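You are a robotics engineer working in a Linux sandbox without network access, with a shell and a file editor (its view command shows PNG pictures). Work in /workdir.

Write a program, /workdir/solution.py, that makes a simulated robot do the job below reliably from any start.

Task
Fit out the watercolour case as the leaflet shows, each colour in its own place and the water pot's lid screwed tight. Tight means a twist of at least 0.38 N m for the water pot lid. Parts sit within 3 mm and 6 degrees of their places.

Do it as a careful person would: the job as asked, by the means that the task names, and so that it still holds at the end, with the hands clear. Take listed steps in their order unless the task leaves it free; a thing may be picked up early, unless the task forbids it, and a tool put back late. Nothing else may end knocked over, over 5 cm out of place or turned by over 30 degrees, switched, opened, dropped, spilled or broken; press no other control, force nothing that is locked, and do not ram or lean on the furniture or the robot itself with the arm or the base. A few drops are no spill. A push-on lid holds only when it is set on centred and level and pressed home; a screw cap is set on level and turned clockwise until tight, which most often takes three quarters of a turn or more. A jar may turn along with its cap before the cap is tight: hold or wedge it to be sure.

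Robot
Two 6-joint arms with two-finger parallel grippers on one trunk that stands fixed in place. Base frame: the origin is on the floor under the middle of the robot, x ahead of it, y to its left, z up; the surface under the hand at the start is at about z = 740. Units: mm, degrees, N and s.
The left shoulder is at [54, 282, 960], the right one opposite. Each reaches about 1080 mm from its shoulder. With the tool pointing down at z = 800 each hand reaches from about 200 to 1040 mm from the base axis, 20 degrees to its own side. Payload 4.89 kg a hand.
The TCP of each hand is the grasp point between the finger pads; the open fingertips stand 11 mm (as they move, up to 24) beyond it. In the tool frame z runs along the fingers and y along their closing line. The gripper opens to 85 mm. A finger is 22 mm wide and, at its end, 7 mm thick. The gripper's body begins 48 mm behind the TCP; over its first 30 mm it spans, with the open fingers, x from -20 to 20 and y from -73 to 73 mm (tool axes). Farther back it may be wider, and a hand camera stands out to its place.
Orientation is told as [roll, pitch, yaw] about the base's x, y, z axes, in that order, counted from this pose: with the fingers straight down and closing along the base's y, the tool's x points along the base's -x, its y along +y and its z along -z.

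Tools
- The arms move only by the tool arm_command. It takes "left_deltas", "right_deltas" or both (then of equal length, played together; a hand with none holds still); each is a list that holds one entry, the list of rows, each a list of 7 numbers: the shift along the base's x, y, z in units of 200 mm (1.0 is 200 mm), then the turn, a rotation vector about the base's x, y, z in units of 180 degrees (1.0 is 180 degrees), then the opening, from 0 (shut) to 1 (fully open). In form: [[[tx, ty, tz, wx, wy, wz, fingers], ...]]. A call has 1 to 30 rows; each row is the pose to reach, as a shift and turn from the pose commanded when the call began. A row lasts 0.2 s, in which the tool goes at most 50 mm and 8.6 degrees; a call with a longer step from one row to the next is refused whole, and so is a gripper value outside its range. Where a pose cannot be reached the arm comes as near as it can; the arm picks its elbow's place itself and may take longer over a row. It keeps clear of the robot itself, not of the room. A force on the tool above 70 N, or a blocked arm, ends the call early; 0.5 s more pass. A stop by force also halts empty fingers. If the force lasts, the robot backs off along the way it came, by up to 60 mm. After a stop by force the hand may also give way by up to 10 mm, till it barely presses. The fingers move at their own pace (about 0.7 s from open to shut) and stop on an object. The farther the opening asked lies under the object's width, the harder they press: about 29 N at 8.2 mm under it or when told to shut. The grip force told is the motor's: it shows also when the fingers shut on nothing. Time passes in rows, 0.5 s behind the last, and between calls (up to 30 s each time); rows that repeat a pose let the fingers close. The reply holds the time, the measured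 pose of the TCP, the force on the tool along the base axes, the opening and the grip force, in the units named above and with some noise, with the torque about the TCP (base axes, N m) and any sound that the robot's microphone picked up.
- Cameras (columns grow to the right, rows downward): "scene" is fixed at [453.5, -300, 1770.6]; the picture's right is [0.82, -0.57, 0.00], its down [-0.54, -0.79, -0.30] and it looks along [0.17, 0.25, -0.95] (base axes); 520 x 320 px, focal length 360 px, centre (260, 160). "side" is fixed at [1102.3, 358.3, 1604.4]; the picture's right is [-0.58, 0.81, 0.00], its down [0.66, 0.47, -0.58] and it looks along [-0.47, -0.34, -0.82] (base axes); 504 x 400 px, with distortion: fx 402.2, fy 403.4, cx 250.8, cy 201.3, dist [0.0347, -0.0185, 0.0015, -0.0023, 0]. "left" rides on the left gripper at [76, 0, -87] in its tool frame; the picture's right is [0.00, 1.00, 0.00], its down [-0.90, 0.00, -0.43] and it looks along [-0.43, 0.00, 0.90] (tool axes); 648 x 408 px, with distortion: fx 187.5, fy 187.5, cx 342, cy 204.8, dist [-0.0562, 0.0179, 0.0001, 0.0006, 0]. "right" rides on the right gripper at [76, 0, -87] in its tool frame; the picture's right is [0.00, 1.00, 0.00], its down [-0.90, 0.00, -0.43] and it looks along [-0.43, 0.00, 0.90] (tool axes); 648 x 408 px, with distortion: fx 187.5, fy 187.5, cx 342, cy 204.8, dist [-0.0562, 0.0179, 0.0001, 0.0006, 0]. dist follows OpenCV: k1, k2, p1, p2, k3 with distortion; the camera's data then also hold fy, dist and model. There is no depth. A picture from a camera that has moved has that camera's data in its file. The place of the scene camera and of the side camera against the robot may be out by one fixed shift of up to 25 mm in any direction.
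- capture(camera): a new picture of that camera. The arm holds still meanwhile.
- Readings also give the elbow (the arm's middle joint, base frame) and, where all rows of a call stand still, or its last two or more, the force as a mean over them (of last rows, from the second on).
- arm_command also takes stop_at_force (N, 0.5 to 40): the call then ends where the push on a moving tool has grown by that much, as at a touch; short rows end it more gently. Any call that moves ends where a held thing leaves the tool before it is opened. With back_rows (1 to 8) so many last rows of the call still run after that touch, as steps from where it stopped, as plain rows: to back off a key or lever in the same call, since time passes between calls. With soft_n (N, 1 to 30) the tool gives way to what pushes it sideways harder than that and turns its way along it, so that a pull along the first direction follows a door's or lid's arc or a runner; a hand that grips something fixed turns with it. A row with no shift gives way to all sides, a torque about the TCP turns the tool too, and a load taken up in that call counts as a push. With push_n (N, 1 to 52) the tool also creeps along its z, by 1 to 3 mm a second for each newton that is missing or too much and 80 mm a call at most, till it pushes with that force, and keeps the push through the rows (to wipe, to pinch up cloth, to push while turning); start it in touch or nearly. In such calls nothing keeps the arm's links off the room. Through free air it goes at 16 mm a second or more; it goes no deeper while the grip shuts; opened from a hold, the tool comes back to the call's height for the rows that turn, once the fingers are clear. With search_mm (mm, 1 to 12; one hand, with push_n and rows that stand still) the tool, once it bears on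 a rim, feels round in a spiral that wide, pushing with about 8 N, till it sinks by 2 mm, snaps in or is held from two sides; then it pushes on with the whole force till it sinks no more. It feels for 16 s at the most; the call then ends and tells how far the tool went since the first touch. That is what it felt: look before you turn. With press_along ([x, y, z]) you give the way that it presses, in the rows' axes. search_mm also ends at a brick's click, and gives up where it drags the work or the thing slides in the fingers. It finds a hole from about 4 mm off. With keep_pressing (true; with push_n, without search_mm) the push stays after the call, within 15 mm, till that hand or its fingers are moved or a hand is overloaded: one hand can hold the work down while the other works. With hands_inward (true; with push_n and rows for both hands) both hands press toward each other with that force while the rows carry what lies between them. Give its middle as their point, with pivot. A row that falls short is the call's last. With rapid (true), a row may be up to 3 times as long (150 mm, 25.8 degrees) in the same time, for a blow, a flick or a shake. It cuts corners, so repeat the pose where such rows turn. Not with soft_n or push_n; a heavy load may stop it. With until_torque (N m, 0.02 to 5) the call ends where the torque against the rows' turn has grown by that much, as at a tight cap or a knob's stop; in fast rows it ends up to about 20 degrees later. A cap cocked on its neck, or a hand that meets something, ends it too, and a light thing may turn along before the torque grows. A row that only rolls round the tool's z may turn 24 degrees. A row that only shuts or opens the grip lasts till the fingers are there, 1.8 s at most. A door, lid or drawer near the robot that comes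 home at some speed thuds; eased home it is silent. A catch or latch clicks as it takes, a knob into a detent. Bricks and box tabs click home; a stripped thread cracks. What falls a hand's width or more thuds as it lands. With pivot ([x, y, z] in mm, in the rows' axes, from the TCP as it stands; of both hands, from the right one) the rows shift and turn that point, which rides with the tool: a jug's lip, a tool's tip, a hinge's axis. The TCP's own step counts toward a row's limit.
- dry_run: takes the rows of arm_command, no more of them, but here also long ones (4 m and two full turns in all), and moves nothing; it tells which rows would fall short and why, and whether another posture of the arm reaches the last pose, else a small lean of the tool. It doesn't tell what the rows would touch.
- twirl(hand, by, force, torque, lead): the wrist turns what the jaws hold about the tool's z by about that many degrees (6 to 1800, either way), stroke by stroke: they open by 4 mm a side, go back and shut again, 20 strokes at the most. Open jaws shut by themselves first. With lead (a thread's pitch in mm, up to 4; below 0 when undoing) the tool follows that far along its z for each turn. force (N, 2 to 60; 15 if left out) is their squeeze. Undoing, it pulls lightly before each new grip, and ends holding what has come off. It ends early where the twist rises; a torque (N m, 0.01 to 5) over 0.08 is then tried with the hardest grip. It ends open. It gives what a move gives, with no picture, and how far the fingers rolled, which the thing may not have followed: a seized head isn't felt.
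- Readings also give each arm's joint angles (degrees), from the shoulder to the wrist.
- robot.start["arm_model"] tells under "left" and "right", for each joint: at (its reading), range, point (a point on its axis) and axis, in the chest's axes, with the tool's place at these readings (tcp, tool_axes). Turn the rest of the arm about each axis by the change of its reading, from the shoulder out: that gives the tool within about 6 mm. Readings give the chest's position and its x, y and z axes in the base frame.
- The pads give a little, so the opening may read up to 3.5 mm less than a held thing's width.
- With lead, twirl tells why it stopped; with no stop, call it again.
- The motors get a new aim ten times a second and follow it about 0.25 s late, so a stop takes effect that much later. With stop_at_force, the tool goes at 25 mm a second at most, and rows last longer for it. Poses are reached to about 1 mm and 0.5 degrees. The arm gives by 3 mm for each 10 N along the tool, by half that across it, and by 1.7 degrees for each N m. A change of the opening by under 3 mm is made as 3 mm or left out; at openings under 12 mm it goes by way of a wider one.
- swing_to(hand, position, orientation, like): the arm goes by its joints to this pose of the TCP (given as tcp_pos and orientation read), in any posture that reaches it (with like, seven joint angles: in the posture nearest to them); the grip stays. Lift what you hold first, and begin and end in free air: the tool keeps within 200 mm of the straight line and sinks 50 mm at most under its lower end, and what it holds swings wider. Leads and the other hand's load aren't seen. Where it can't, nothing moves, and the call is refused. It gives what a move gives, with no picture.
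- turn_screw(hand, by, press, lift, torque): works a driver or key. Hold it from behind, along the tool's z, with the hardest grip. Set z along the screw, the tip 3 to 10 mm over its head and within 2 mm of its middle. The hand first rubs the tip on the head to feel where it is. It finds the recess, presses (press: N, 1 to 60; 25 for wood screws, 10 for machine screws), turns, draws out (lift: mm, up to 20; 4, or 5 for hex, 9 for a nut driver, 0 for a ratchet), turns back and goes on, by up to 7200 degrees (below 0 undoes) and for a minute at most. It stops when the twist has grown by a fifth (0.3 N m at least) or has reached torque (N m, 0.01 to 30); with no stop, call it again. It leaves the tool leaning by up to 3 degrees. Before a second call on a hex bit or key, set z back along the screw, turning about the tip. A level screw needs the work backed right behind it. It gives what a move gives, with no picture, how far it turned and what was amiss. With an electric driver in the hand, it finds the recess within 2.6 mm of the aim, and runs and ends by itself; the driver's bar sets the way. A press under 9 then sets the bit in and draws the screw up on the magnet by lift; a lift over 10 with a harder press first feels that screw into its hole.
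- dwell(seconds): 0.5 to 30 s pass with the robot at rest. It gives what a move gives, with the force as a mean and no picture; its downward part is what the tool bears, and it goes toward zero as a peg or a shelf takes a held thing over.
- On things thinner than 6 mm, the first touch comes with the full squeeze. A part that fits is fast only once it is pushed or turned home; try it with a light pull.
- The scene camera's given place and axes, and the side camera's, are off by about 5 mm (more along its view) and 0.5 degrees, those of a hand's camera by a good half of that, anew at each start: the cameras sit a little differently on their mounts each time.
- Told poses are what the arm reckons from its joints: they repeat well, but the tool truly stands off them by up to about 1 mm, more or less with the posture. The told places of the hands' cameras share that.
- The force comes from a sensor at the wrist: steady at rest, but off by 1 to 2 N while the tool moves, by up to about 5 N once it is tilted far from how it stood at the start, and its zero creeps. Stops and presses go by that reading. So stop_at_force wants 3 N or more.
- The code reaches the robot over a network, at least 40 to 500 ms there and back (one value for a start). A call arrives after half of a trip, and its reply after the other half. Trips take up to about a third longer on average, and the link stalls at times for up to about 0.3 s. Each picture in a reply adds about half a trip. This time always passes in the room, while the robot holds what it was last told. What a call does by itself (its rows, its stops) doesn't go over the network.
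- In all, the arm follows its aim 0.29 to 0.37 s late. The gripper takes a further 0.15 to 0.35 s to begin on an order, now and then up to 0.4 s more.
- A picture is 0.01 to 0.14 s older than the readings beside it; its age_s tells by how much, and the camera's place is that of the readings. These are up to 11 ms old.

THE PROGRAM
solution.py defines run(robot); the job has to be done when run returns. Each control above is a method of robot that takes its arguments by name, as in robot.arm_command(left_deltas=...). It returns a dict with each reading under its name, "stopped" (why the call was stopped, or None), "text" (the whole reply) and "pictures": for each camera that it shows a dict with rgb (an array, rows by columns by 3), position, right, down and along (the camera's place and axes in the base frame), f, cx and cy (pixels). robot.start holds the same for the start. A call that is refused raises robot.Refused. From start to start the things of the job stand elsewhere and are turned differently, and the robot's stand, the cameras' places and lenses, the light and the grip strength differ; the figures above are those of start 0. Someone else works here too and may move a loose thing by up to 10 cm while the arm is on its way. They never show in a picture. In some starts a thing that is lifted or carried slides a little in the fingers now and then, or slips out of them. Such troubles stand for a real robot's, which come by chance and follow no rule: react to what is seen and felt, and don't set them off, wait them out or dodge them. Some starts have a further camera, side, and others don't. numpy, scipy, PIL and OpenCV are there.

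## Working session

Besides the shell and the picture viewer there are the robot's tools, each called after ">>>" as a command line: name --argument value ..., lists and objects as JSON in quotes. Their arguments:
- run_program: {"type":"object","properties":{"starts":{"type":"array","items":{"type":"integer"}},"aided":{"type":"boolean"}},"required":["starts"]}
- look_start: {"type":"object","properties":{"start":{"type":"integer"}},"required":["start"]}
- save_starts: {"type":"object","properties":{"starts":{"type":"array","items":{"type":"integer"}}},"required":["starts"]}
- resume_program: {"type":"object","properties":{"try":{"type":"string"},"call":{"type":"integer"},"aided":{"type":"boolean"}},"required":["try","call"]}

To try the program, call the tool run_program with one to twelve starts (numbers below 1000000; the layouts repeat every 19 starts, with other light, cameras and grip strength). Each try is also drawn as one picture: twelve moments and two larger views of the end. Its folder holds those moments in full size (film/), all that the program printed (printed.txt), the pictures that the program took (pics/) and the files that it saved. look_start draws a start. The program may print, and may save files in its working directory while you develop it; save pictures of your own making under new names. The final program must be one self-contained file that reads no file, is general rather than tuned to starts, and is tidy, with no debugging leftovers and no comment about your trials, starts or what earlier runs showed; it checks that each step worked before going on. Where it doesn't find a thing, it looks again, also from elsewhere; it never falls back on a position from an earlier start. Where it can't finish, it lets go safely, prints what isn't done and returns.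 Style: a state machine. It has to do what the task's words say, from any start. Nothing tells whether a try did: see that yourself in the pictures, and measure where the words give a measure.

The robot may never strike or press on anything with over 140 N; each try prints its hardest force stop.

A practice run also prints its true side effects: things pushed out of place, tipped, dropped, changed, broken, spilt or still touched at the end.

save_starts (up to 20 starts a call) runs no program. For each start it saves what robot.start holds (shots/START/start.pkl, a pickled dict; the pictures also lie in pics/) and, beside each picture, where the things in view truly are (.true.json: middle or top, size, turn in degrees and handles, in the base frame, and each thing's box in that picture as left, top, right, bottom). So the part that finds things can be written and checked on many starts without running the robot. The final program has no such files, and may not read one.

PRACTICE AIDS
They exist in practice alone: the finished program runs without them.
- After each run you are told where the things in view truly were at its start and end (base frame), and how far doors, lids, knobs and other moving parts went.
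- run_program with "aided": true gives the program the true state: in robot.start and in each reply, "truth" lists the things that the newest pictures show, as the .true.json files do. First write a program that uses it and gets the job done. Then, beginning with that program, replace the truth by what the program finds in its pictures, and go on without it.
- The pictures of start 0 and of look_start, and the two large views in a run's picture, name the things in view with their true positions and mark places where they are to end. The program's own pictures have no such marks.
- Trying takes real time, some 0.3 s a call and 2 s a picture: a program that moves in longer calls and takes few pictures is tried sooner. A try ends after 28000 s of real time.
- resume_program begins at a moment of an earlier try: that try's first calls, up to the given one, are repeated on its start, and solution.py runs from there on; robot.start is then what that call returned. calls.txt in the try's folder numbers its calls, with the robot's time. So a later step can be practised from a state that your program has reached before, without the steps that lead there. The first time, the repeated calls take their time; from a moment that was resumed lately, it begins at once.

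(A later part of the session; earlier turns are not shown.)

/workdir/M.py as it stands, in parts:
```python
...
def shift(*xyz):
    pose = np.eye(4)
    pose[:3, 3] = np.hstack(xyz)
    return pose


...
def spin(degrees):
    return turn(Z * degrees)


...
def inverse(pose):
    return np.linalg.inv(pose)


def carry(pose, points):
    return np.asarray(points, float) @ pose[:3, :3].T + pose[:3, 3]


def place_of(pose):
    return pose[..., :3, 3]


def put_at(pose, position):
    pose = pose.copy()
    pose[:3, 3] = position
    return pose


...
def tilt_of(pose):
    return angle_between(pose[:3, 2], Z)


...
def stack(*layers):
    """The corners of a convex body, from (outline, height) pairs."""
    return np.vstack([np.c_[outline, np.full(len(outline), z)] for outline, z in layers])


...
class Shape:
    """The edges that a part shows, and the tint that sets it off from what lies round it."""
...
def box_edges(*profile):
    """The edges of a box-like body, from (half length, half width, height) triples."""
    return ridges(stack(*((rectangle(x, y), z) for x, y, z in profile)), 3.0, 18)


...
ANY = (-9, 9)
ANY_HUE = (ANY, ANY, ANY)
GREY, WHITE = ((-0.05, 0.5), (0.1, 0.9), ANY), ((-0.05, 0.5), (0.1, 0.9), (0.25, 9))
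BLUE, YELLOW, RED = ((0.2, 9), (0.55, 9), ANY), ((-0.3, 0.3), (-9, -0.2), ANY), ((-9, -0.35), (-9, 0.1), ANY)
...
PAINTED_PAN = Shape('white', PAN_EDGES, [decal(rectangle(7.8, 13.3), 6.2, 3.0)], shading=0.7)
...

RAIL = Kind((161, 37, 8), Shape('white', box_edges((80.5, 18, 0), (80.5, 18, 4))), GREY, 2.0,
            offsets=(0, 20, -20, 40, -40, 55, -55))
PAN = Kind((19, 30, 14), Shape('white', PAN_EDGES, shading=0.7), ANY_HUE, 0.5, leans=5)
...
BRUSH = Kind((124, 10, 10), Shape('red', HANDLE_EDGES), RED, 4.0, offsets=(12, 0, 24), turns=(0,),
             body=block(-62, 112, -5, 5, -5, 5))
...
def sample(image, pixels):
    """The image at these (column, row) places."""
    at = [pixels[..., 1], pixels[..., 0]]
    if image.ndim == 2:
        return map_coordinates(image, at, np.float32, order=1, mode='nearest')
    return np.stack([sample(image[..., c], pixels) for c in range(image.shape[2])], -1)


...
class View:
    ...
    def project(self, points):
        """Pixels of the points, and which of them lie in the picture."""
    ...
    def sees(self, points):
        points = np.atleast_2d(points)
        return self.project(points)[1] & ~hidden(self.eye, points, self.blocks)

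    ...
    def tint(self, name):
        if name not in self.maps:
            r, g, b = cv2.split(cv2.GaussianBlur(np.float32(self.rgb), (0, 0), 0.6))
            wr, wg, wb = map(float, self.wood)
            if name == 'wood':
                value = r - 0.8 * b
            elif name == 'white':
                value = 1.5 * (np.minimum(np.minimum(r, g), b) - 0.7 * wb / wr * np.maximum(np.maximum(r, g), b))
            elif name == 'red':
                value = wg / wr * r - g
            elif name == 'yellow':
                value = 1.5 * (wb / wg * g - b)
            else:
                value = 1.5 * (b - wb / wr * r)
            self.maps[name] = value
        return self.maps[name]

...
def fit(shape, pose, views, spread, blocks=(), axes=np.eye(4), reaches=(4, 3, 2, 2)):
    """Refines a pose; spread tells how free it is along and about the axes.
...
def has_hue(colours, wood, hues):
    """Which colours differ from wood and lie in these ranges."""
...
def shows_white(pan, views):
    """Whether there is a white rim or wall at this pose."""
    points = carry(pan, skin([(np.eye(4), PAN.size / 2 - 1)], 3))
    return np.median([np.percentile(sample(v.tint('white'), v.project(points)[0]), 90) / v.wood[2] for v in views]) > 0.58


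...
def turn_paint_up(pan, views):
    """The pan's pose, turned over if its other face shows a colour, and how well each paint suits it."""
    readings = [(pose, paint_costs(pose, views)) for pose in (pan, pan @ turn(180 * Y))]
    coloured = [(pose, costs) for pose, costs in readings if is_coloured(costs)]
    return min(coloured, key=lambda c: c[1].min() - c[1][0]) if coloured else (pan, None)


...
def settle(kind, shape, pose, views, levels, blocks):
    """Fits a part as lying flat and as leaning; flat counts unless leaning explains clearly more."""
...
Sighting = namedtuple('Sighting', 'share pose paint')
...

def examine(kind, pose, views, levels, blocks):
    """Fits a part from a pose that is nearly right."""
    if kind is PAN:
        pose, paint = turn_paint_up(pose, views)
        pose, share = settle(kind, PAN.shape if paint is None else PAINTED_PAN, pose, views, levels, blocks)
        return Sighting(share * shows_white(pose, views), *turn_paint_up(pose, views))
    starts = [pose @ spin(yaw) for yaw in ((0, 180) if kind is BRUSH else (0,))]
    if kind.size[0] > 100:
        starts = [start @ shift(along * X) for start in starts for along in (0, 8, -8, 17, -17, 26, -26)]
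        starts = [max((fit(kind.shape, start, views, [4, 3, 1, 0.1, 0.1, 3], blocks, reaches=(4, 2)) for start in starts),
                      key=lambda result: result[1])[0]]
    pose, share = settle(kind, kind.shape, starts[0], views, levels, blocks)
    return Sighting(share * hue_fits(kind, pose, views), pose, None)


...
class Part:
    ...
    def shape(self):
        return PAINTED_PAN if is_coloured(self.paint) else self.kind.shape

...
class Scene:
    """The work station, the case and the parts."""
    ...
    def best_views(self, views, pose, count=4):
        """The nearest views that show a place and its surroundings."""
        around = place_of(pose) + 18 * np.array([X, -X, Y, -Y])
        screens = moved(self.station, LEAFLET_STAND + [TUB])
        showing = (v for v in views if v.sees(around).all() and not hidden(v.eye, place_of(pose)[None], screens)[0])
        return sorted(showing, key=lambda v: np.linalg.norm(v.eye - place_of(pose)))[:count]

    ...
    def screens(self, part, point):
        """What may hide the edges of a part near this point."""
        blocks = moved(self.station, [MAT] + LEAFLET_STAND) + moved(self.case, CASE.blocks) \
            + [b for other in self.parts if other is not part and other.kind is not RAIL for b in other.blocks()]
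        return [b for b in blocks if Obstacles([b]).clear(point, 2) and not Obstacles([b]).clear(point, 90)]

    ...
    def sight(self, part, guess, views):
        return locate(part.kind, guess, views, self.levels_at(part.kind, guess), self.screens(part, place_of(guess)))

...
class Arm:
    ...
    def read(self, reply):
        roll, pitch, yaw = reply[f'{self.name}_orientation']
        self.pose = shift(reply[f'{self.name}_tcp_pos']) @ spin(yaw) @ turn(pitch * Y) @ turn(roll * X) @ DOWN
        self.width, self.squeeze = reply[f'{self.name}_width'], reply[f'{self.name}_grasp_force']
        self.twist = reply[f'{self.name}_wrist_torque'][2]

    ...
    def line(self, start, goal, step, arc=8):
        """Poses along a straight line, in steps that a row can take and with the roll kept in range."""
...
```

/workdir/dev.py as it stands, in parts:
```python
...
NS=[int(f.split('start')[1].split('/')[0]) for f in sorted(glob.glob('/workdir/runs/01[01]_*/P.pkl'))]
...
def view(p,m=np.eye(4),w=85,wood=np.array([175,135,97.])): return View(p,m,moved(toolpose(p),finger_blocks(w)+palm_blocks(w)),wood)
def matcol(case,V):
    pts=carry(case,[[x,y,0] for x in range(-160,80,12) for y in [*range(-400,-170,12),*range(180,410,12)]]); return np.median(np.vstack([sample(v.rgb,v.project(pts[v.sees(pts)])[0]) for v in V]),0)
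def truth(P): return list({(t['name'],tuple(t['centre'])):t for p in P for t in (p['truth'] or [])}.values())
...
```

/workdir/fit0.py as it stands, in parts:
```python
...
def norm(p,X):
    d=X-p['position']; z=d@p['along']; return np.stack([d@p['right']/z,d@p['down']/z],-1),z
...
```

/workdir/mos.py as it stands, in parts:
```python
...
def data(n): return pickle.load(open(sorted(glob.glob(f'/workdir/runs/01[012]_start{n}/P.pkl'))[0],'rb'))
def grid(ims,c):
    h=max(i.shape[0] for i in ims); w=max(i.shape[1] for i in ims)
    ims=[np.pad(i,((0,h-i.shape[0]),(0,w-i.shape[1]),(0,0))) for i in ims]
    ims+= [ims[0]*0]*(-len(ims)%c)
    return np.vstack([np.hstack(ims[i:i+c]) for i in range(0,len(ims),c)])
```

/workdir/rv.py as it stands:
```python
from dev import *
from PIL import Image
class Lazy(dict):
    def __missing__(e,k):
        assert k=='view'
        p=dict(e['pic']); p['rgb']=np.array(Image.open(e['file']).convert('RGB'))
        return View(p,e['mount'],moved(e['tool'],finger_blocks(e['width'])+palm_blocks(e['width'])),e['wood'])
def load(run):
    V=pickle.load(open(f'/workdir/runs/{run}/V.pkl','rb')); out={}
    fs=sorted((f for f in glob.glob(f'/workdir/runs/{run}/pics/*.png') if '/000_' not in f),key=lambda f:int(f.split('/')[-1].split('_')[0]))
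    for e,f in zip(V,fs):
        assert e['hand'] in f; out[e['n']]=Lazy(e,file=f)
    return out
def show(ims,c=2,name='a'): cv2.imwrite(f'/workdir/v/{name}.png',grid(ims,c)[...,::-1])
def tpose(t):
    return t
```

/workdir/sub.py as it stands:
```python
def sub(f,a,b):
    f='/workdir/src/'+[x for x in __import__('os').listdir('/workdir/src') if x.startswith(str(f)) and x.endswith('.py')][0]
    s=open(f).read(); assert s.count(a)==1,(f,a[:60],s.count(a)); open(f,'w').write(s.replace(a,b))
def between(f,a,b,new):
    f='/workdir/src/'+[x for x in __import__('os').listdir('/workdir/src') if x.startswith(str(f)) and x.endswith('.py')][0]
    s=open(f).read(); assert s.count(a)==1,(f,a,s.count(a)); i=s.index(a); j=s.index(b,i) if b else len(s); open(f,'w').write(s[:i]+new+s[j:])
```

View /workdir/v/a.png

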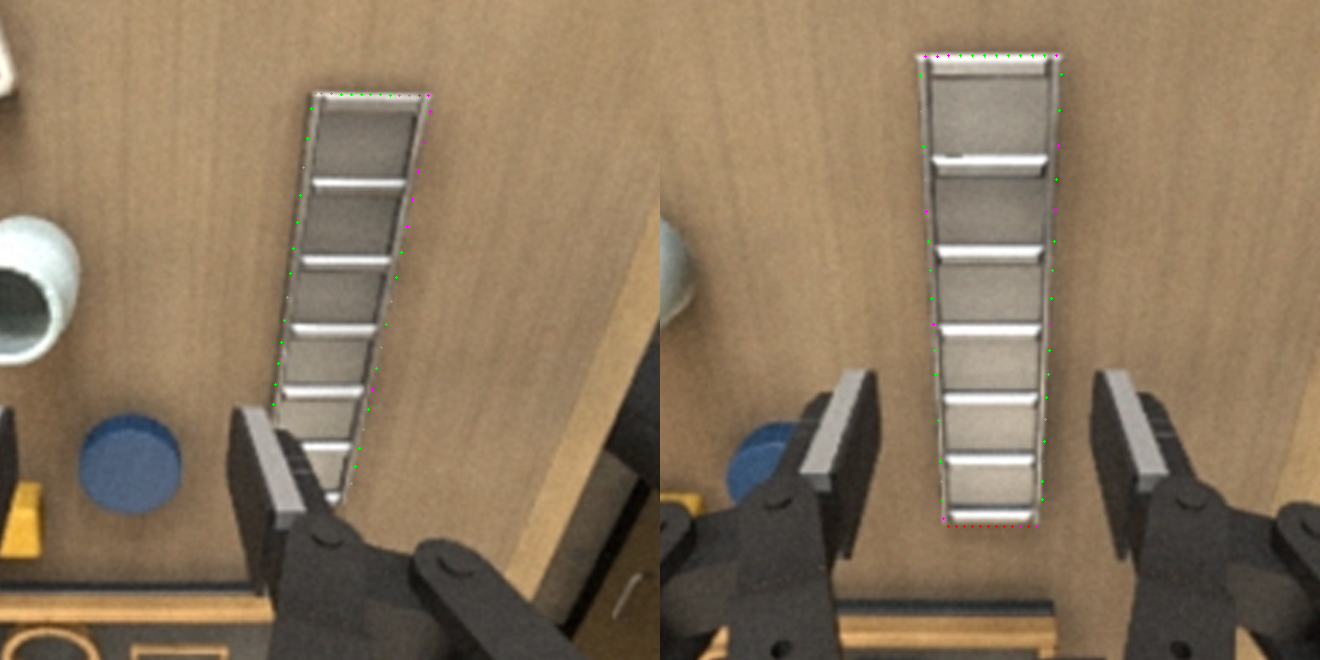

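```bash
cd /workdir && export OMP_NUM_THREADS=1 && cat t_survey.py | head -40; ls cache | head -3; python - <<'E'
from rv import *
D=data(1); P=D['P']; print([(p['tag'],p['hand'][0]) for p in P])
print(pickle.load(open('cal.pkl','rb')).keys())
E
```

```text
from dev import *
import sys
cal=pickle.load(open('cal.pkl','rb')); ims=[]
for n in (NS if len(sys.argv)<2 else eval(sys.argv[1])):
    P=data(n)['P']; T=truth(P); V=[]
    for h in('left','right'):
        case,m=cal[n,h]; W=[view(p,m) for p in P if p['hand']==h and p['tag'] in('survey','cal')]; w=matcol(case,W[:5])
        for v in W: v.wood=w
        V+=W
    t0=time.time(); S=Scene(put_at(case,[*case[:2,3],749.3])); S.survey(V); out='%d %.0fs:'%(n,time.time()-t0); ok=[]
    for p in S.parts:
        if p.pose is None: out+=' MISSING '+p.step.name; continue
        rel=inverse(case)@p.pose; nm=p.step.name; bad=False
        c=[t for t in T if nm.split()[-1] in t['name'].split()[-1:]]
        if c:
            t=min(c,key=lambda t:np.linalg.norm(t['centre']-place_of(p.pose))); e=np.linalg.norm(t['centre']-place_of(p.pose)); tt=t['tilt']; tp=tilt_of(p.pose)
            if p.kind is PAN and p.paint is None: tt=min(tt,180-tt); tp=min(tp,180-tp)
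            if e>2.5 or abs(tt-tp)>7 or (p.paint is not None and nm.split()[0] not in t['name']): out+=' [%s/%s s%.2f e%s tilt %d/%d%s]'%(nm,t['name'].split()[0],p.share,(place_of(p.pose)-t['centre']).round(1),tilt_of(p.pose),t['tilt'],' blank' if p.kind is PAN and p.paint is None else ''); bad=True
        else:
            if tilt_of(p.pose)>1 and p.kind is not BRUSH or p.kind is BRUSH and (abs(yaw_of(rel)+90)>2 or np.linalg.norm(place_of(rel)-[-143.5,22,14])>2.5): out+=' (%s s%.2f %s t%d y%d)'%(nm,p.share,place_of(rel).round(),tilt_of(p.pose),yaw_of(rel)); bad=True
        if bad: ims+=[draw(p.shape(),p.pose,v,r=32,s=2) for v in (S.best_views(V,p.pose,2)*2)[:2]]
        else: ok.append((round(float(p.share),2),nm))
    print(out,'| low',sorted(ok)[:2],flush=True)
if ims: save('a' if len(sys.argv)<3 else sys.argv[2],grid(ims[:80],10))
scene1.pkl
scene14.pkl
scene17.pkl
[('over', 'l'), ('cal', 'l'), ('cal', 'l'), ('cal', 'l'), ('cal', 'l'), ('cal', 'l'), ('survey', 'l'), ('survey', 'l'), ('survey', 'l'), ('survey', 'l'), ('survey', 'l'), ('survey', 'l'), ('cross', 'l'), ('cross', 'l'), ('cross', 'l'), ('close teal paint pan', 'l'), ('close teal paint pan', 'l'), ('close teal paint pan', 'l'), ('close white paint pan', 'l'), ('close white paint pan', 'l'), ('close white paint pan', 'l'), ('over', 'r'), ('cal', 'r'), ('cal', 'r'), ('cal', 'r'), ('cal', 'r'), ('cal', 'r'), ('survey', 'r'), ('survey', 'r'), ('survey', 'r'), ('survey', 'r'), ('survey', 'r'), ('survey', 'r'), ('cross', 'r'), ('cross', 'r'), ('cross', 'r')]
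dict_keys([(1, 'left'), (1, 'right'), (14, 'left'), (14, 'right'), (17, 'left'), (17, 'right'), (3, 'left'), (3, 'right'), (19, 'left'), (19, 'right'), (21, 'left'), (21, 'right'), (23, 'left'), (23, 'right'), (24, 'left'), (24, 'right'), (25, 'left'), (25, 'right'), (26, 'left'), (26, 'right'), (27, 'left'), (27, 'right'), (28, 'left'), (28, 'right'), (29, 'left'), (29, 'right'), (32, 'left'), (32, 'right'), (33, 'left'), (33, 'right'), (36, 'left'), (36, 'right')])
```

```bash
cd /workdir && export OMP_NUM_THREADS=1 && cat > s13.py <<'E'
from rv import *
import matplotlib; matplotlib.use('Agg'); import matplotlib.pyplot as plt
cal=pickle.load(open('cal.pkl','rb')); rows=[]
xs=np.arange(-10,10.1,0.25); ys=np.linspace(-10,10,9)
for n in NS:
    P=data(n)['P']; T=[t for t in truth(P) if 'rail' in t['name']]
    for h in('left','right'):
        case,m=cal[n,h]
        for p in P:
            if p['hand']!=h: continue
            v=view(p,m)
            for t in T:
                R=shift(t['centre'])@spin(t['yaw'])
                for k in range(-3,4):
                    c=carry(R,[26*k,0,4]); s=(v.eye-c)@R[:3,:3]
                    if np.linalg.norm(s)>260 or not v.sees(carry(R,[[26*k+i,j,4] for i in(-10,10) for j in (-10,10)])).all(): continue
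                    sg=np.sign(s[0]); pts=carry(R,np.stack(np.meshgrid(26*k+sg*xs,ys,[4.]),-1)[:,:,0])
                    pr=sample(v.rgb,v.project(pts)[0]).mean((0,2))
                    rows.append((n,k*sg,np.degrees(np.arctan2(abs(s[0]),s[2])),np.linalg.norm(s),pr))
print(len(rows))
fig,ax=plt.subplots(3,5,figsize=(16,9))
for i,sel in enumerate((lambda k:abs(k)<3,lambda k:k==3,lambda k:k==-3)):
  for j,(a,b) in enumerate(((0,8),(8,18),(18,28),(28,38),(38,55))):
    r=[x[4] for x in rows if sel(x[1]) and a<=x[2]<b]
    for p in r[::max(1,len(r)//25)]: ax[i,j].plot(xs,p,lw=.5)
    if r: ax[i,j].plot(xs,np.mean(r,0),'k',lw=2)
    ax[i,j].set_title(f'{i} {a}-{b} n{len(r)}'); ax[i,j].grid()
plt.tight_layout(); plt.savefig('v/a.png',dpi=80)
E
python s13.py
```

```text
Traceback (most recent call last):
  File "/workdir/s13.py", line 2, in <module>
    import matplotlib; matplotlib.use('Agg'); import matplotlib.pyplot as plt
    ^^^^^^^^^^^^^^^^^
ModuleNotFoundError: No module named 'matplotlib'
```

View /workdir/v/a.png

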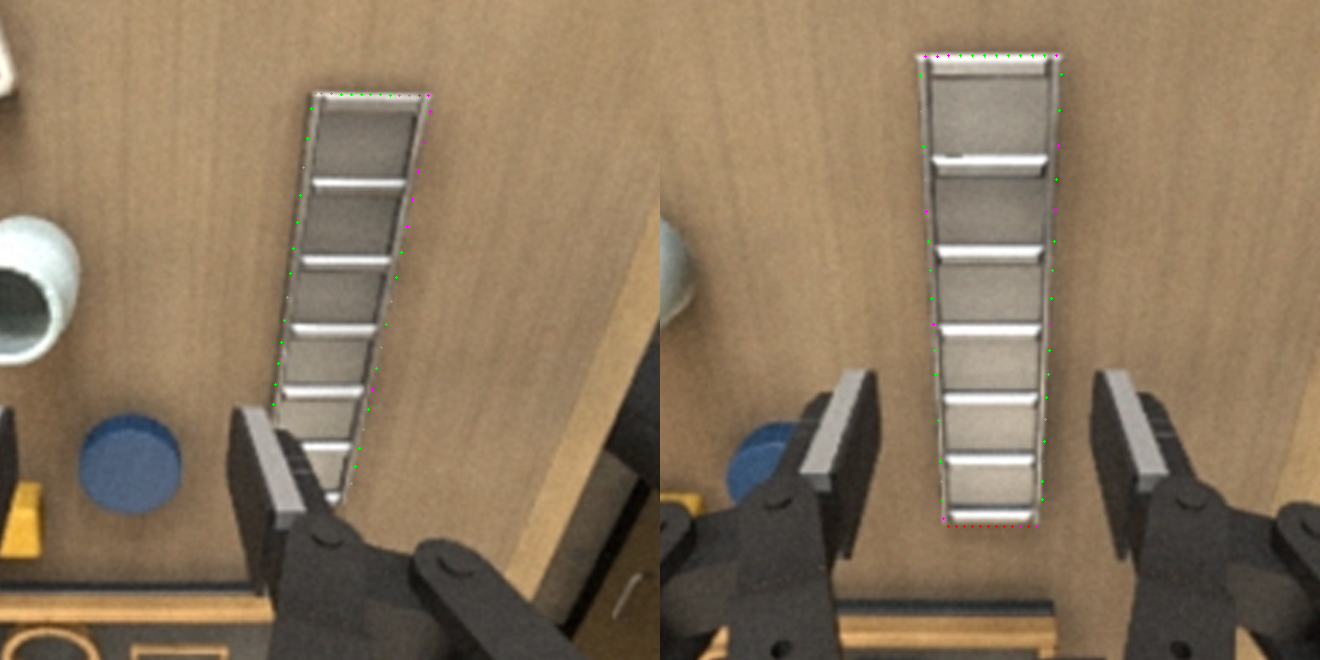

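```bash
cd /workdir && export OMP_NUM_THREADS=1 && cat >> rv.py <<'E'
def plot(xs,ys,title='',lo=0,hi=255,w=300,h=220,mean=True):
    im=np.full((h,w,3),255,np.uint8); X_=((xs-xs[0])/(xs[-1]-xs[0])*(w-1)); rng=np.random.default_rng(1)
    for g in np.arange(np.ceil(xs[0]),xs[-1],2): cv2.line(im,(int(np.interp(g,xs,X_)),0),(int(np.interp(g,xs,X_)),h),(150,150,150) if g==0 else (230,230,230),1)
    f=lambda y:np.c_[X_,(hi-y)/(hi-lo)*h].round().astype(np.int32)
    for y in ys[::max(1,len(ys)//20)]: cv2.polylines(im,[f(y)],False,[int(c) for c in rng.integers(60,230,3)],1,cv2.LINE_AA)
    if len(ys) and mean: cv2.polylines(im,[f(np.mean(ys,0))],False,(0,0,0),2,cv2.LINE_AA)
    cv2.putText(im,title,(3,h-5),0,.45,(0,0,0),1); im[:,0]=0; im[0]=0; return im
E
python - <<'E'
s=open('s13.py').read()
s=s.replace("import matplotlib; matplotlib.use('Agg'); import matplotlib.pyplot as plt\n","")
s=s[:s.index('fig,ax')]+'''ims=[]
for i,sel in enumerate((lambda k:abs(k)<3,lambda k:k==3,lambda k:k==-3)):
  for j,(a,b) in enumerate(((0,8),(8,18),(18,28),(28,38),(38,55))):
    r=[x[4] for x in rows if sel(x[1]) and a<=x[2]<b]
    ims.append(plot(xs,r,f'{i} {a}-{b} n{len(r)}',50,255))
show(ims,5)
'''
open('s13.py','w').write(s)
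E
python s13.py
```

```text
820
```

View /workdir/v/a.png

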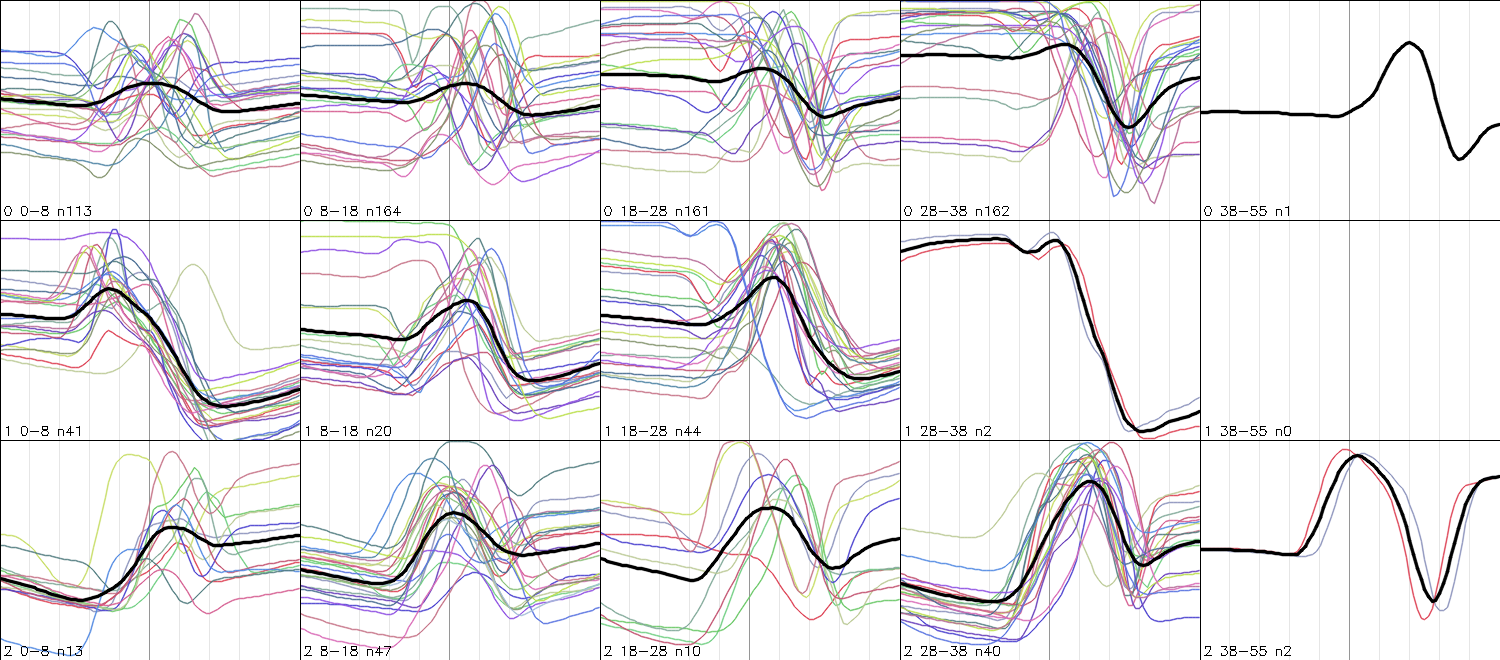

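```bash
cd /workdir && export OMP_NUM_THREADS=1 && cat > s14.py <<'E'
from rv import *
cal=pickle.load(open('cal.pkl','rb')); rows=[]
xs=np.arange(-10,10.1,0.25); ys=np.linspace(-12,12,13)
def add(v,t,n):
    R=shift(t['centre'])@spin(t['yaw'])
    for k in (-1,1):
        c=carry(R,[80.5*k,0,4]); s=(v.eye-c)@R[:3,:3]
        if np.linalg.norm(s)>260 or not v.sees(carry(R,[[80.5*k+i,j,4] for i in(-10,10) for j in (-10,10)])).all(): continue
        pts=carry(R,np.stack(np.meshgrid(k*(80.5+xs),ys,[4.]),-1)[:,:,0])
        c=sample(v.rgb,v.project(pts)[0]).mean(0); w=c[-12:].mean(0); pr=c[:,2]-w[2]/w[0]*c[:,0]; pr=pr/pr[:20].mean()
        ch=np.log(c[:,2]/c[:,0]*w[0]/w[2]); ch/=ch[:20].mean()
        rows.append((n,np.degrees(np.arctan2(k*s[0],s[2])),np.linalg.norm(s),pr,ch))
for n in NS:
    P=data(n)['P']; T=[t for t in truth(P) if 'rail' in t['name']]
    for h in('left','right'):
        case,m=cal[n,h]
        for p in P:
            if p['hand']==h:
                for t in T: add(view(p,m),t,n)
for r in('012_start0','012_start2'):
    for e in load(r).values():
        if e['state']=='look' and 'rail' in e['part']:
            for t in e['truth']:
                if 'rail' in t['name'] and t['centre'][2]<755: add(e['view'],t,r)
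ims=[]
for i in (3,4):
  for a,b in ((-60,-40),(-40,-25),(-25,-10),(-10,10),(10,40)):
    r=[x[i] for x in rows if a<=x[1]<b]
    ims.append(plot(xs,r,f'{i} {a}..{b} n{len(r)}',-.3,2))
show(ims,5)
E
python s14.py
```

```text
(no output)
```

View /workdir/v/a.png

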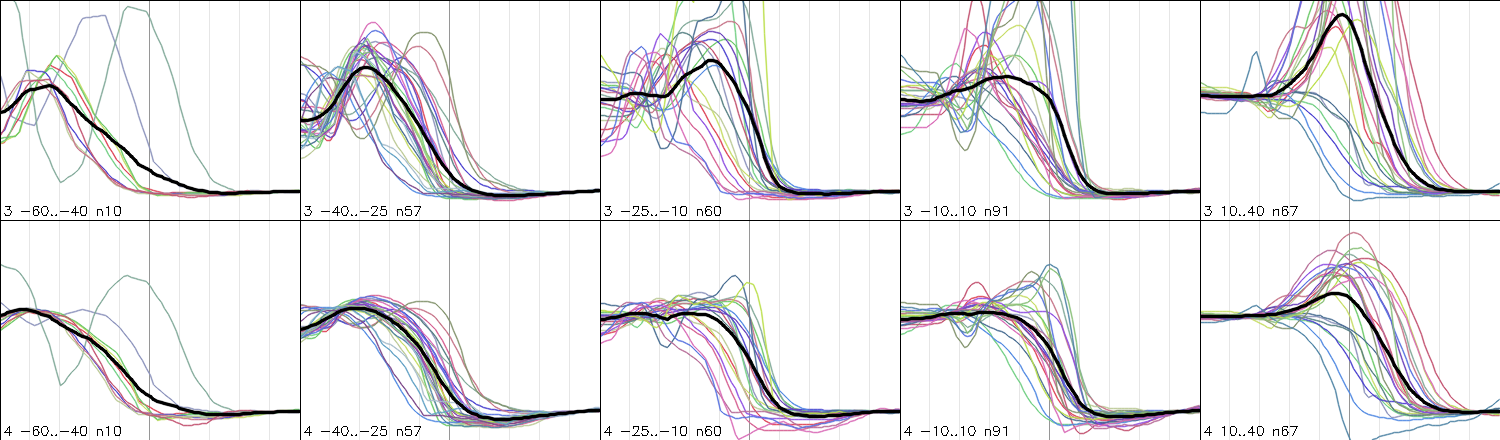

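```bash
cd /workdir && export OMP_NUM_THREADS=1 && python - <<'E'
from sub import *
sub(4,"""            elif name == 'red':""","""            elif name == 'grey':
                value = 150 * np.log((b + 3) / (r + 3) * wr / wb).clip(0, 0.6) * (3 * b / wb - 2.2).clip(0, 1)
            elif name == 'red':""")
sub(3,"Shape('white', box_edges((80.5, 18, 0), (80.5, 18, 4))), GREY","Shape('grey', box_edges((80.5, 18.5, -3), (80.5, 18.5, 1.5), (78, 17, 4))), GREY")
sub(3,"GREY, WHITE = ((-0.05, 0.5), (0.1, 0.9), ANY),","GREY, WHITE = ((-0.05, 0.5), (0.1, 0.9), (0, 9)),")
between(5,"def examine(","    pose, share = settle(kind, kind.shape",'''def slide_into_hue(kind, pose, views):
    """A long part's pose, shifted along it to where most of its length shows its hue."""
    half = int(kind.size[0] / 2)
    points = carry(pose, [[x, y, kind.size[2] / 4] for x in range(-half - 90, half + 91)
                          for y in kind.size[1] * np.array([-0.25, 0, 0.25])])
    votes = sum(view.sees(points) * (has_hue(sample(view.rgb, view.project(points)[0]), view.wood, kind.hues) - 0.4)
                for view in views)
    totals = np.convolve(votes.reshape(-1, 3).sum(1), np.ones(2 * half + 1), 'valid')
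    shifts = np.arange(-90, 91)
    return pose @ shift(shifts[np.argmax(totals - 0.02 * np.abs(shifts))] * X)


def examine(kind, pose, views, levels, blocks):
    """Fits a part from a pose that is nearly right."""
    if kind is PAN:
        pose, paint = turn_paint_up(pose, views)
        pose, share = settle(kind, PAN.shape if paint is None else PAINTED_PAN, pose, views, levels, blocks)
        return Sighting(share * shows_white(pose, views), *turn_paint_up(pose, views))
    starts = [pose]
    if kind.size[0] > 100:
        pose = slide_into_hue(kind, fit(kind.shape, pose, views, [4, 4, 1, 0.1, 0.1, 3], blocks, reaches=(4, 2))[0], views)
        starts = [pose @ spin(yaw) for yaw in ((0, 180) if kind is BRUSH else (0,))]
        starts = [max((fit(kind.shape, start, views, [4, 4, 1, 0.1, 0.1, 3], blocks, reaches=(4, 2)) for start in starts),
                      key=lambda result: result[1])[0]]
''')
E
cat > s15.py <<'E'
from rv import *
import M,sys
cal=pickle.load(open('cal.pkl','rb')); cases=[]
for n in NS:
    P=data(n)['P']; T=[t for t in truth(P) if 'rail' in t['name']]; V=[]
    for h in('left','right'):
        case,m=cal[n,h]; W=[view(p,m) for p in P if p['hand']==h and p['tag'] in('survey','cal')]; w=matcol(case,W[:5])
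        for v in W: v.wood=w
        V+=W
    S=Scene(put_at(case,[*case[:2,3],749.3]))
    for t in T:
        R=shift(t['centre'])@spin(t['yaw']); cases.append((n,S,S.best_views(V,R),R))
for r in('012_start0','012_start2'):
    E=[e for e in load(r).values() if e['state']=='look' and 'rail' in e['part']]
    for a,b in zip(E[::2],E[1::2]):
        T=[t for t in b['truth'] if 'rail' in t['name'] and t['centre'][2]<755]
        if T:
            t=min(T,key=lambda t:np.linalg.norm(t['centre']-place_of(b['tool']))); cases.append((r,Scene(a['case']),[a['view'],b['view']],shift(t['centre'])@spin(t['yaw'])))
rng=np.random.default_rng(0); out=[]
for n,S,V,R in cases:
    g=R@shift(rng.uniform(-30,30),rng.normal(0,1.5),0)@spin(rng.normal(0,1.5)); s=S.sight(S.parts[0],g,V); d=inverse(R)@s.pose
    out.append([*place_of(d),tilt_of(d),s.share]); print(n,'%.1f %.1f %.1f t%.1f s%.2f |'%tuple(out[-1]),end=' ')
print('\n',np.mean(out,0),np.std(out,0))
E
python s15.py
```

```text
1 -0.4 -0.7 4.1 t1.4 s0.64 | 1 0.6 -0.8 0.3 t0.0 s0.52 | 14 0.9 -0.5 0.3 t0.0 s0.69 | 14 0.9 -0.5 0.3 t0.0 s0.59 | 17 0.7 0.9 0.3 t0.0 s0.58 | 17 1.2 0.7 0.3 t0.0 s0.56 | 3 1.0 0.2 2.6 t2.0 s0.70 | 3 0.1 0.4 0.3 t0.0 s0.51 | 19 0.4 -1.3 0.3 t0.0 s0.69 | 19 0.9 -1.3 0.3 t0.0 s0.53 | 21 2.6 1.4 0.3 t0.0 s0.55 | 21 1.7 1.2 0.3 t0.0 s0.54 | 23 1.7 1.2 0.3 t0.0 s0.84 | 23 2.0 0.4 0.3 t0.0 s0.58 | 24 0.3 1.5 0.3 t0.0 s0.59 | 24 0.8 0.8 0.3 t0.0 s0.50 | 25 -0.5 -1.0 0.3 t0.0 s0.77 | 25 -0.0 1.0 0.3 t0.0 s0.65 | 26 0.9 -0.3 0.3 t0.0 s0.68 | 26 1.2 -0.6 0.3 t0.0 s0.65 | 27 -0.1 -0.1 0.3 t0.0 s0.71 | 27 -0.0 -0.6 0.3 t0.0 s0.63 | 28 1.3 0.7 0.3 t0.0 s0.59 | 28 2.1 1.3 0.3 t0.0 s0.46 | 29 -0.5 0.3 0.3 t0.0 s0.71 | 29 0.8 -0.4 0.3 t0.0 s0.70 | 32 -0.5 -0.7 0.3 t0.0 s0.61 | 32 -0.4 0.5 0.3 t0.0 s0.66 | 33 1.9 0.4 0.3 t0.0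 s0.69 | 33 1.5 0.1 0.3 t0.0 s0.66 | 36 0.4 1.2 0.3 t0.0 s0.57 | 36 0.0 1.7 2.7 t3.6 s0.76 | 012_start0 2.6 0.1 0.2 t0.0 s0.40 | 012_start0 0.3 0.0 0.2 t0.0 s0.73 | 012_start0 0.9 0.3 0.2 t0.0 s0.71 | 012_start0 0.7 0.2 0.2 t0.0 s0.72 | 012_start0 0.8 0.5 0.2 t0.0 s0.74 | 012_start0 0.5 0.9 0.2 t0.0 s0.68 | 012_start0 0.6 0.3 0.2 t0.0 s0.70 | 012_start0 0.8 0.4 0.2 t0.0 s0.63 | 012_start0 0.6 0.9 0.2 t0.0 s0.67 | 012_start2 3.2 -0.9 0.4 t0.0 s0.69 | 012_start2 4.1 -0.5 2.7 t2.3 s0.76 | 012_start2 -1.9 -1.0 0.4 t0.0 s0.52 | 012_start2 76.8 -1.5 0.4 t0.0 s0.56 | 012_start2 75.7 -0.5 -0.3 t3.6 s0.53 | 012_start2 -1.7 -0.3 0.4 t0.0 s0.59 | 012_start2 51.6 -0.4 0.4 t0.0 s0.55 | 012_start2 -105.5 -0.5 0.4 t0.0 s0.41 | 012_start2 -79.8 -0.3 0.4 t0.0 s0.48 | 012_start2 -53.7 -0.3 0.4 t0.0 s0.55 | 012_start2 -54.0 -0.5 -6.1 t3.2 s0.65 | 012_start2 -53.7 0.5 0.4 t0.0 s0.53 | 012_start2 -54.1 -0.2 0.4 t0.0 s0.52 | 012_start2 -54.2 0.2 0.4 t0.0 s0.50 | 012_start2 -56.4 0.2 0.4 t0.0 s0.58 | 
 [-4.86  0.09  0.39  0.29  0.62] [29.37  0.76  1.14  0.87  0.09]
```

```bash
cd /workdir && export OMP_NUM_THREADS=1 && python - <<'E'
from rv import *
E=[e for e in load('012_start2').values() if e['state']=='look' and 'rail' in e['part']]
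ims=[]
for e in (E[1],E[3],E[7]):
    v=e['view']; print(v.wood)
    ims+=[v.rgb[:330,180:520],np.dstack([(v.tint('grey')*2.5).clip(0,255).astype(np.uint8)]*3)[:330,180:520],np.dstack([has_hue(v.rgb,v.wood,GREY).astype(np.uint8)*255]*3)[:330,180:520]]
show(ims,3)
E
```

```text
[182.36 143.2  106.07]
[182.36 143.2  106.07]
[182.36 143.2  106.07]
```

View /workdir/v/a.png

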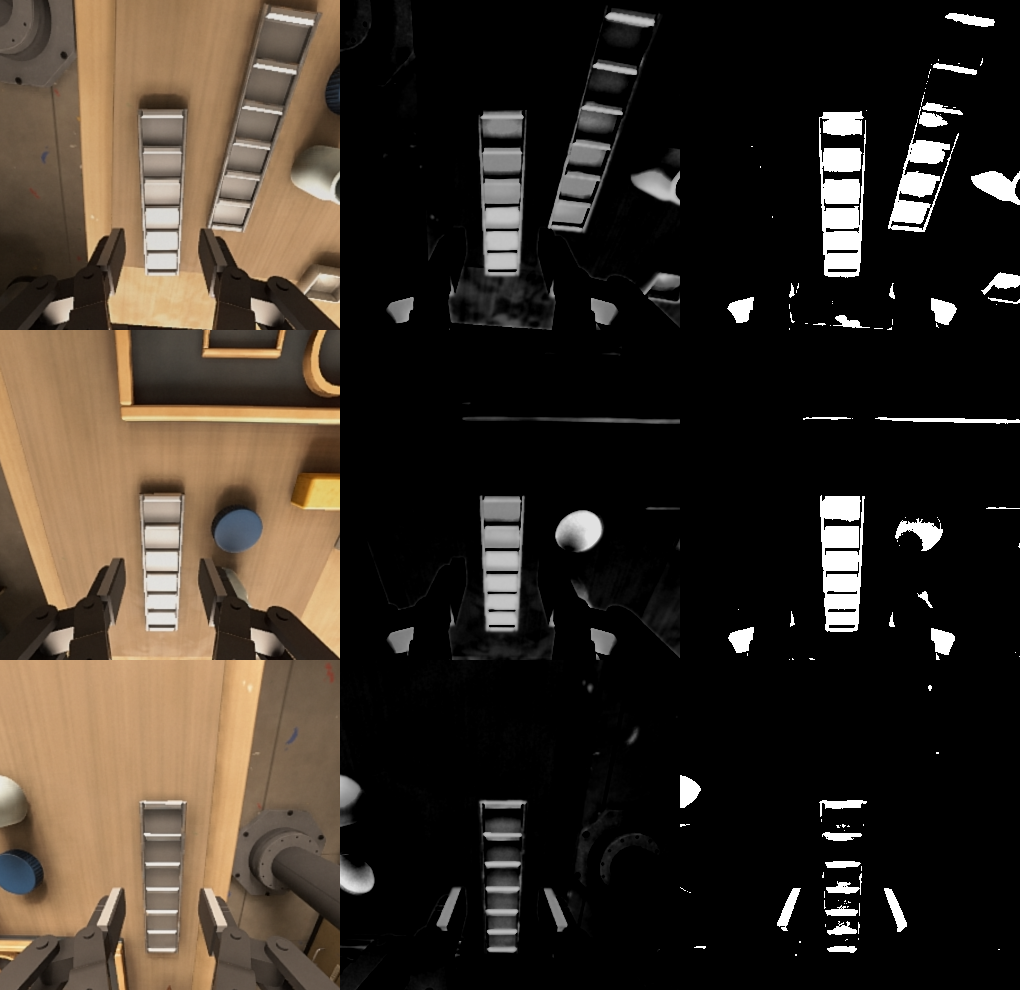

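```bash
cd /workdir && export OMP_NUM_THREADS=1 && python - <<'E'
from sub import *
sub(4,"150 * np.log((b + 3) / (r + 3) * wr / wb).clip(0, 0.6) * (3 * b / wb - 2.2).clip(0, 1)","150 * np.log((b + 3) / (r + 3) * wr / wb).clip(0, 0.4) * (4 * r / wr - 1.6).clip(0, 1)")
sub(3,"GREY, WHITE = ((-0.05, 0.5), (0.1, 0.9), (0, 9)),","GREY, WHITE = ((-0.05, 0.5), (0.1, 0.9), ANY),")
between(5,"def slide_into_hue(","def examine(",'''def slide_into_tint(kind, pose, views):
    """A long part's pose, shifted along it to where most of its length shows its tint."""
    half, shifts = int(kind.size[0] / 2), np.arange(-90, 91)
    points = carry(pose, [[x, y, kind.size[2] / 4] for x in range(-half - 90, half + 91)
                          for y in kind.size[1] * np.array([-0.25, 0, 0.25])])
    votes = 0
    for view in views:
        seen, tints = view.sees(points), sample(view.tint(kind.shape.tint), view.project(points)[0])
        level = max(10, np.percentile(tints * seen, 75))
        votes = votes + seen * (np.clip(tints / level, 0, 0.6) - 0.3)
    totals = np.convolve(votes.reshape(-1, 3).sum(1), np.ones(2 * half + 1), 'valid')
    return pose @ shift(shifts[np.argmax(totals - 0.02 * np.abs(shifts))] * X)


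''')
sub(5,"pose = slide_into_hue(","pose = slide_into_tint(")
E
python s15.py
```

```text
1 -0.3 -0.8 0.3 t0.0 s0.57 | 1 0.3 -0.9 0.3 t0.0 s0.59 | 14 0.9 -0.4 0.3 t0.0 s0.66 | 14 0.8 -0.7 0.3 t0.0 s0.61 | 17 0.6 0.9 0.3 t0.0 s0.61 | 17 0.7 0.7 0.3 t0.0 s0.61 | 3 0.9 0.4 2.6 t1.7 s0.71 | 3 0.1 0.5 0.3 t0.0 s0.56 | 19 0.3 -1.4 0.3 t0.0 s0.66 | 19 0.8 -1.2 0.3 t0.0 s0.57 | 21 2.5 1.4 0.3 t0.0 s0.56 | 21 1.7 1.2 0.3 t0.0 s0.56 | 23 1.8 1.1 0.3 t0.0 s0.85 | 23 1.8 0.4 0.3 t0.0 s0.60 | 24 -0.2 1.4 0.3 t0.0 s0.59 | 24 0.5 0.8 0.3 t0.0 s0.56 | 25 -0.6 -1.0 0.3 t0.0 s0.80 | 25 0.1 1.0 0.3 t0.0 s0.75 | 26 0.9 -0.3 0.3 t0.0 s0.66 | 26 0.9 -0.6 0.3 t0.0 s0.63 | 27 -0.1 -0.2 0.3 t0.0 s0.67 | 27 -0.2 -0.5 0.3 t0.0 s0.64 | 28 1.2 0.8 0.3 t0.0 s0.60 | 28 1.4 1.1 0.3 t0.0 s0.48 | 29 -0.6 0.2 0.3 t0.0 s0.75 | 29 0.9 -0.3 0.3 t0.0 s0.74 | 32 -0.6 -0.8 0.3 t0.0 s0.67 | 32 -0.1 0.6 0.3 t0.0 s0.69 | 33 2.0 0.4 0.3 t0.0 s0.66 | 33 1.6 0.2 0.3 t0.0 s0.63 | 36 0.7 1.3 0.3 t0.0 s0.57 | 36 -0.0 1.8 2.7 t3.6 s0.76 | 012_start0 1.9 0.3 0.2 t0.0 s0.40 | 012_start0 0.3 0.1 0.2 t0.0 s0.76 | 012_start0 0.8 0.3 0.2 t0.0 s0.76 | 012_start0 0.6 0.1 0.2 t0.0 s0.78 | 012_start0 0.8 0.5 0.2 t0.0 s0.77 | 012_start0 0.5 0.7 0.2 t0.0 s0.76 | 012_start0 0.6 0.2 0.2 t0.0 s0.75 | 012_start0 0.3 0.3 0.2 t0.0 s0.70 | 012_start0 0.6 0.7 0.2 t0.0 s0.69 | 012_start2 2.4 -0.9 0.4 t0.0 s0.73 | 012_start2 3.3 -0.5 2.7 t2.3 s0.73 | 012_start2 -1.9 -0.5 0.4 t0.0 s0.63 | 012_start2 -2.3 -0.8 0.4 t0.0 s0.61 | 012_start2 -1.9 -0.4 0.4 t0.0 s0.71 | 012_start2 -1.6 -0.0 0.4 t0.0 s0.69 | 012_start2 -1.4 -0.6 0.4 t0.0 s0.71 | 012_start2 -1.8 -0.6 0.4 t0.0 s0.64 | 012_start2 -2.0 -0.5 0.4 t0.0 s0.64 | 012_start2 -1.6 -0.4 0.4 t0.0 s0.59 | 012_start2 -1.7 0.2 0.4 t0.0 s0.68 | 012_start2 -1.6 0.2 0.4 t0.0 s0.64 | 012_start2 -2.0 -0.1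 0.4 t0.0 s0.65 | 012_start2 -1.8 -0.1 0.4 t0.0 s0.64 | 012_start2 -1.6 -0.1 0.4 t0.0 s0.66 | 
 [0.17 0.09 0.45 0.14 0.66] [1.32 0.74 0.53 0.6  0.08]
```

```bash
cd /workdir && export OMP_NUM_THREADS=1 && cat > s16.py <<'E'
exec(open('s15.py').read().split('rng=')[0])
cases=[c for c in cases[:32:2]+cases[33:48:1]]
from scipy.optimize import minimize
def mk(p): return Shape('grey',box_edges((p[0],p[1],p[2]),(p[0],p[1],p[3]),(p[4],p[5],p[6])))
def f(p,show=False):
    sh=mk(p); o=[]
    for n,S,V,R in cases:
        T,s=fit(sh,shift(0,0,.25)@R,V,[2,2,.01,.01,.01,2],S.screens(None,place_of(R)),reaches=(3,2)); o.append([*place_of(inverse(R)@T)[:2],s])
    o=np.array(o)
    if show: print(p.round(1),o.mean(0),o.std(0))
    return o[:,2].mean()
p=np.array([80.5,18.5,-3,1.5,78,17,4.]); best=f(p,1)
for it in range(3):
    for i in range(7):
        for d in (1,-1):
            while True:
                q=p.copy(); q[i]+=d*(1 if i in(2,3,6) else .5)
                if not(q[2]<q[3]<q[6] and q[4]<=q[0] and q[5]<=q[1]): break
                v=f(q)
                if v>best+.001: p,best=q,v
                else: break
    f(p,1)
E
time python s16.py
```

```text
[80.5 18.5 -3.   1.5 78.  17.   4. ] [0.33 0.03 0.68] [1.29 0.74 0.08]
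[81.  18.5  1.   2.5 78.  17.   5. ] [0.3  0.11 0.73] [1.16 0.71 0.08]
[80.5 18.5  1.   2.5 78.  17.   5. ] [0.15 0.11 0.75] [1.24 0.7  0.09]
[80.5 18.5  1.   2.5 78.  17.   5. ] [0.15 0.11 0.75] [1.24 0.7  0.09]
real	0m11.414s
user	0m11.007s
sys	0m0.405s
```

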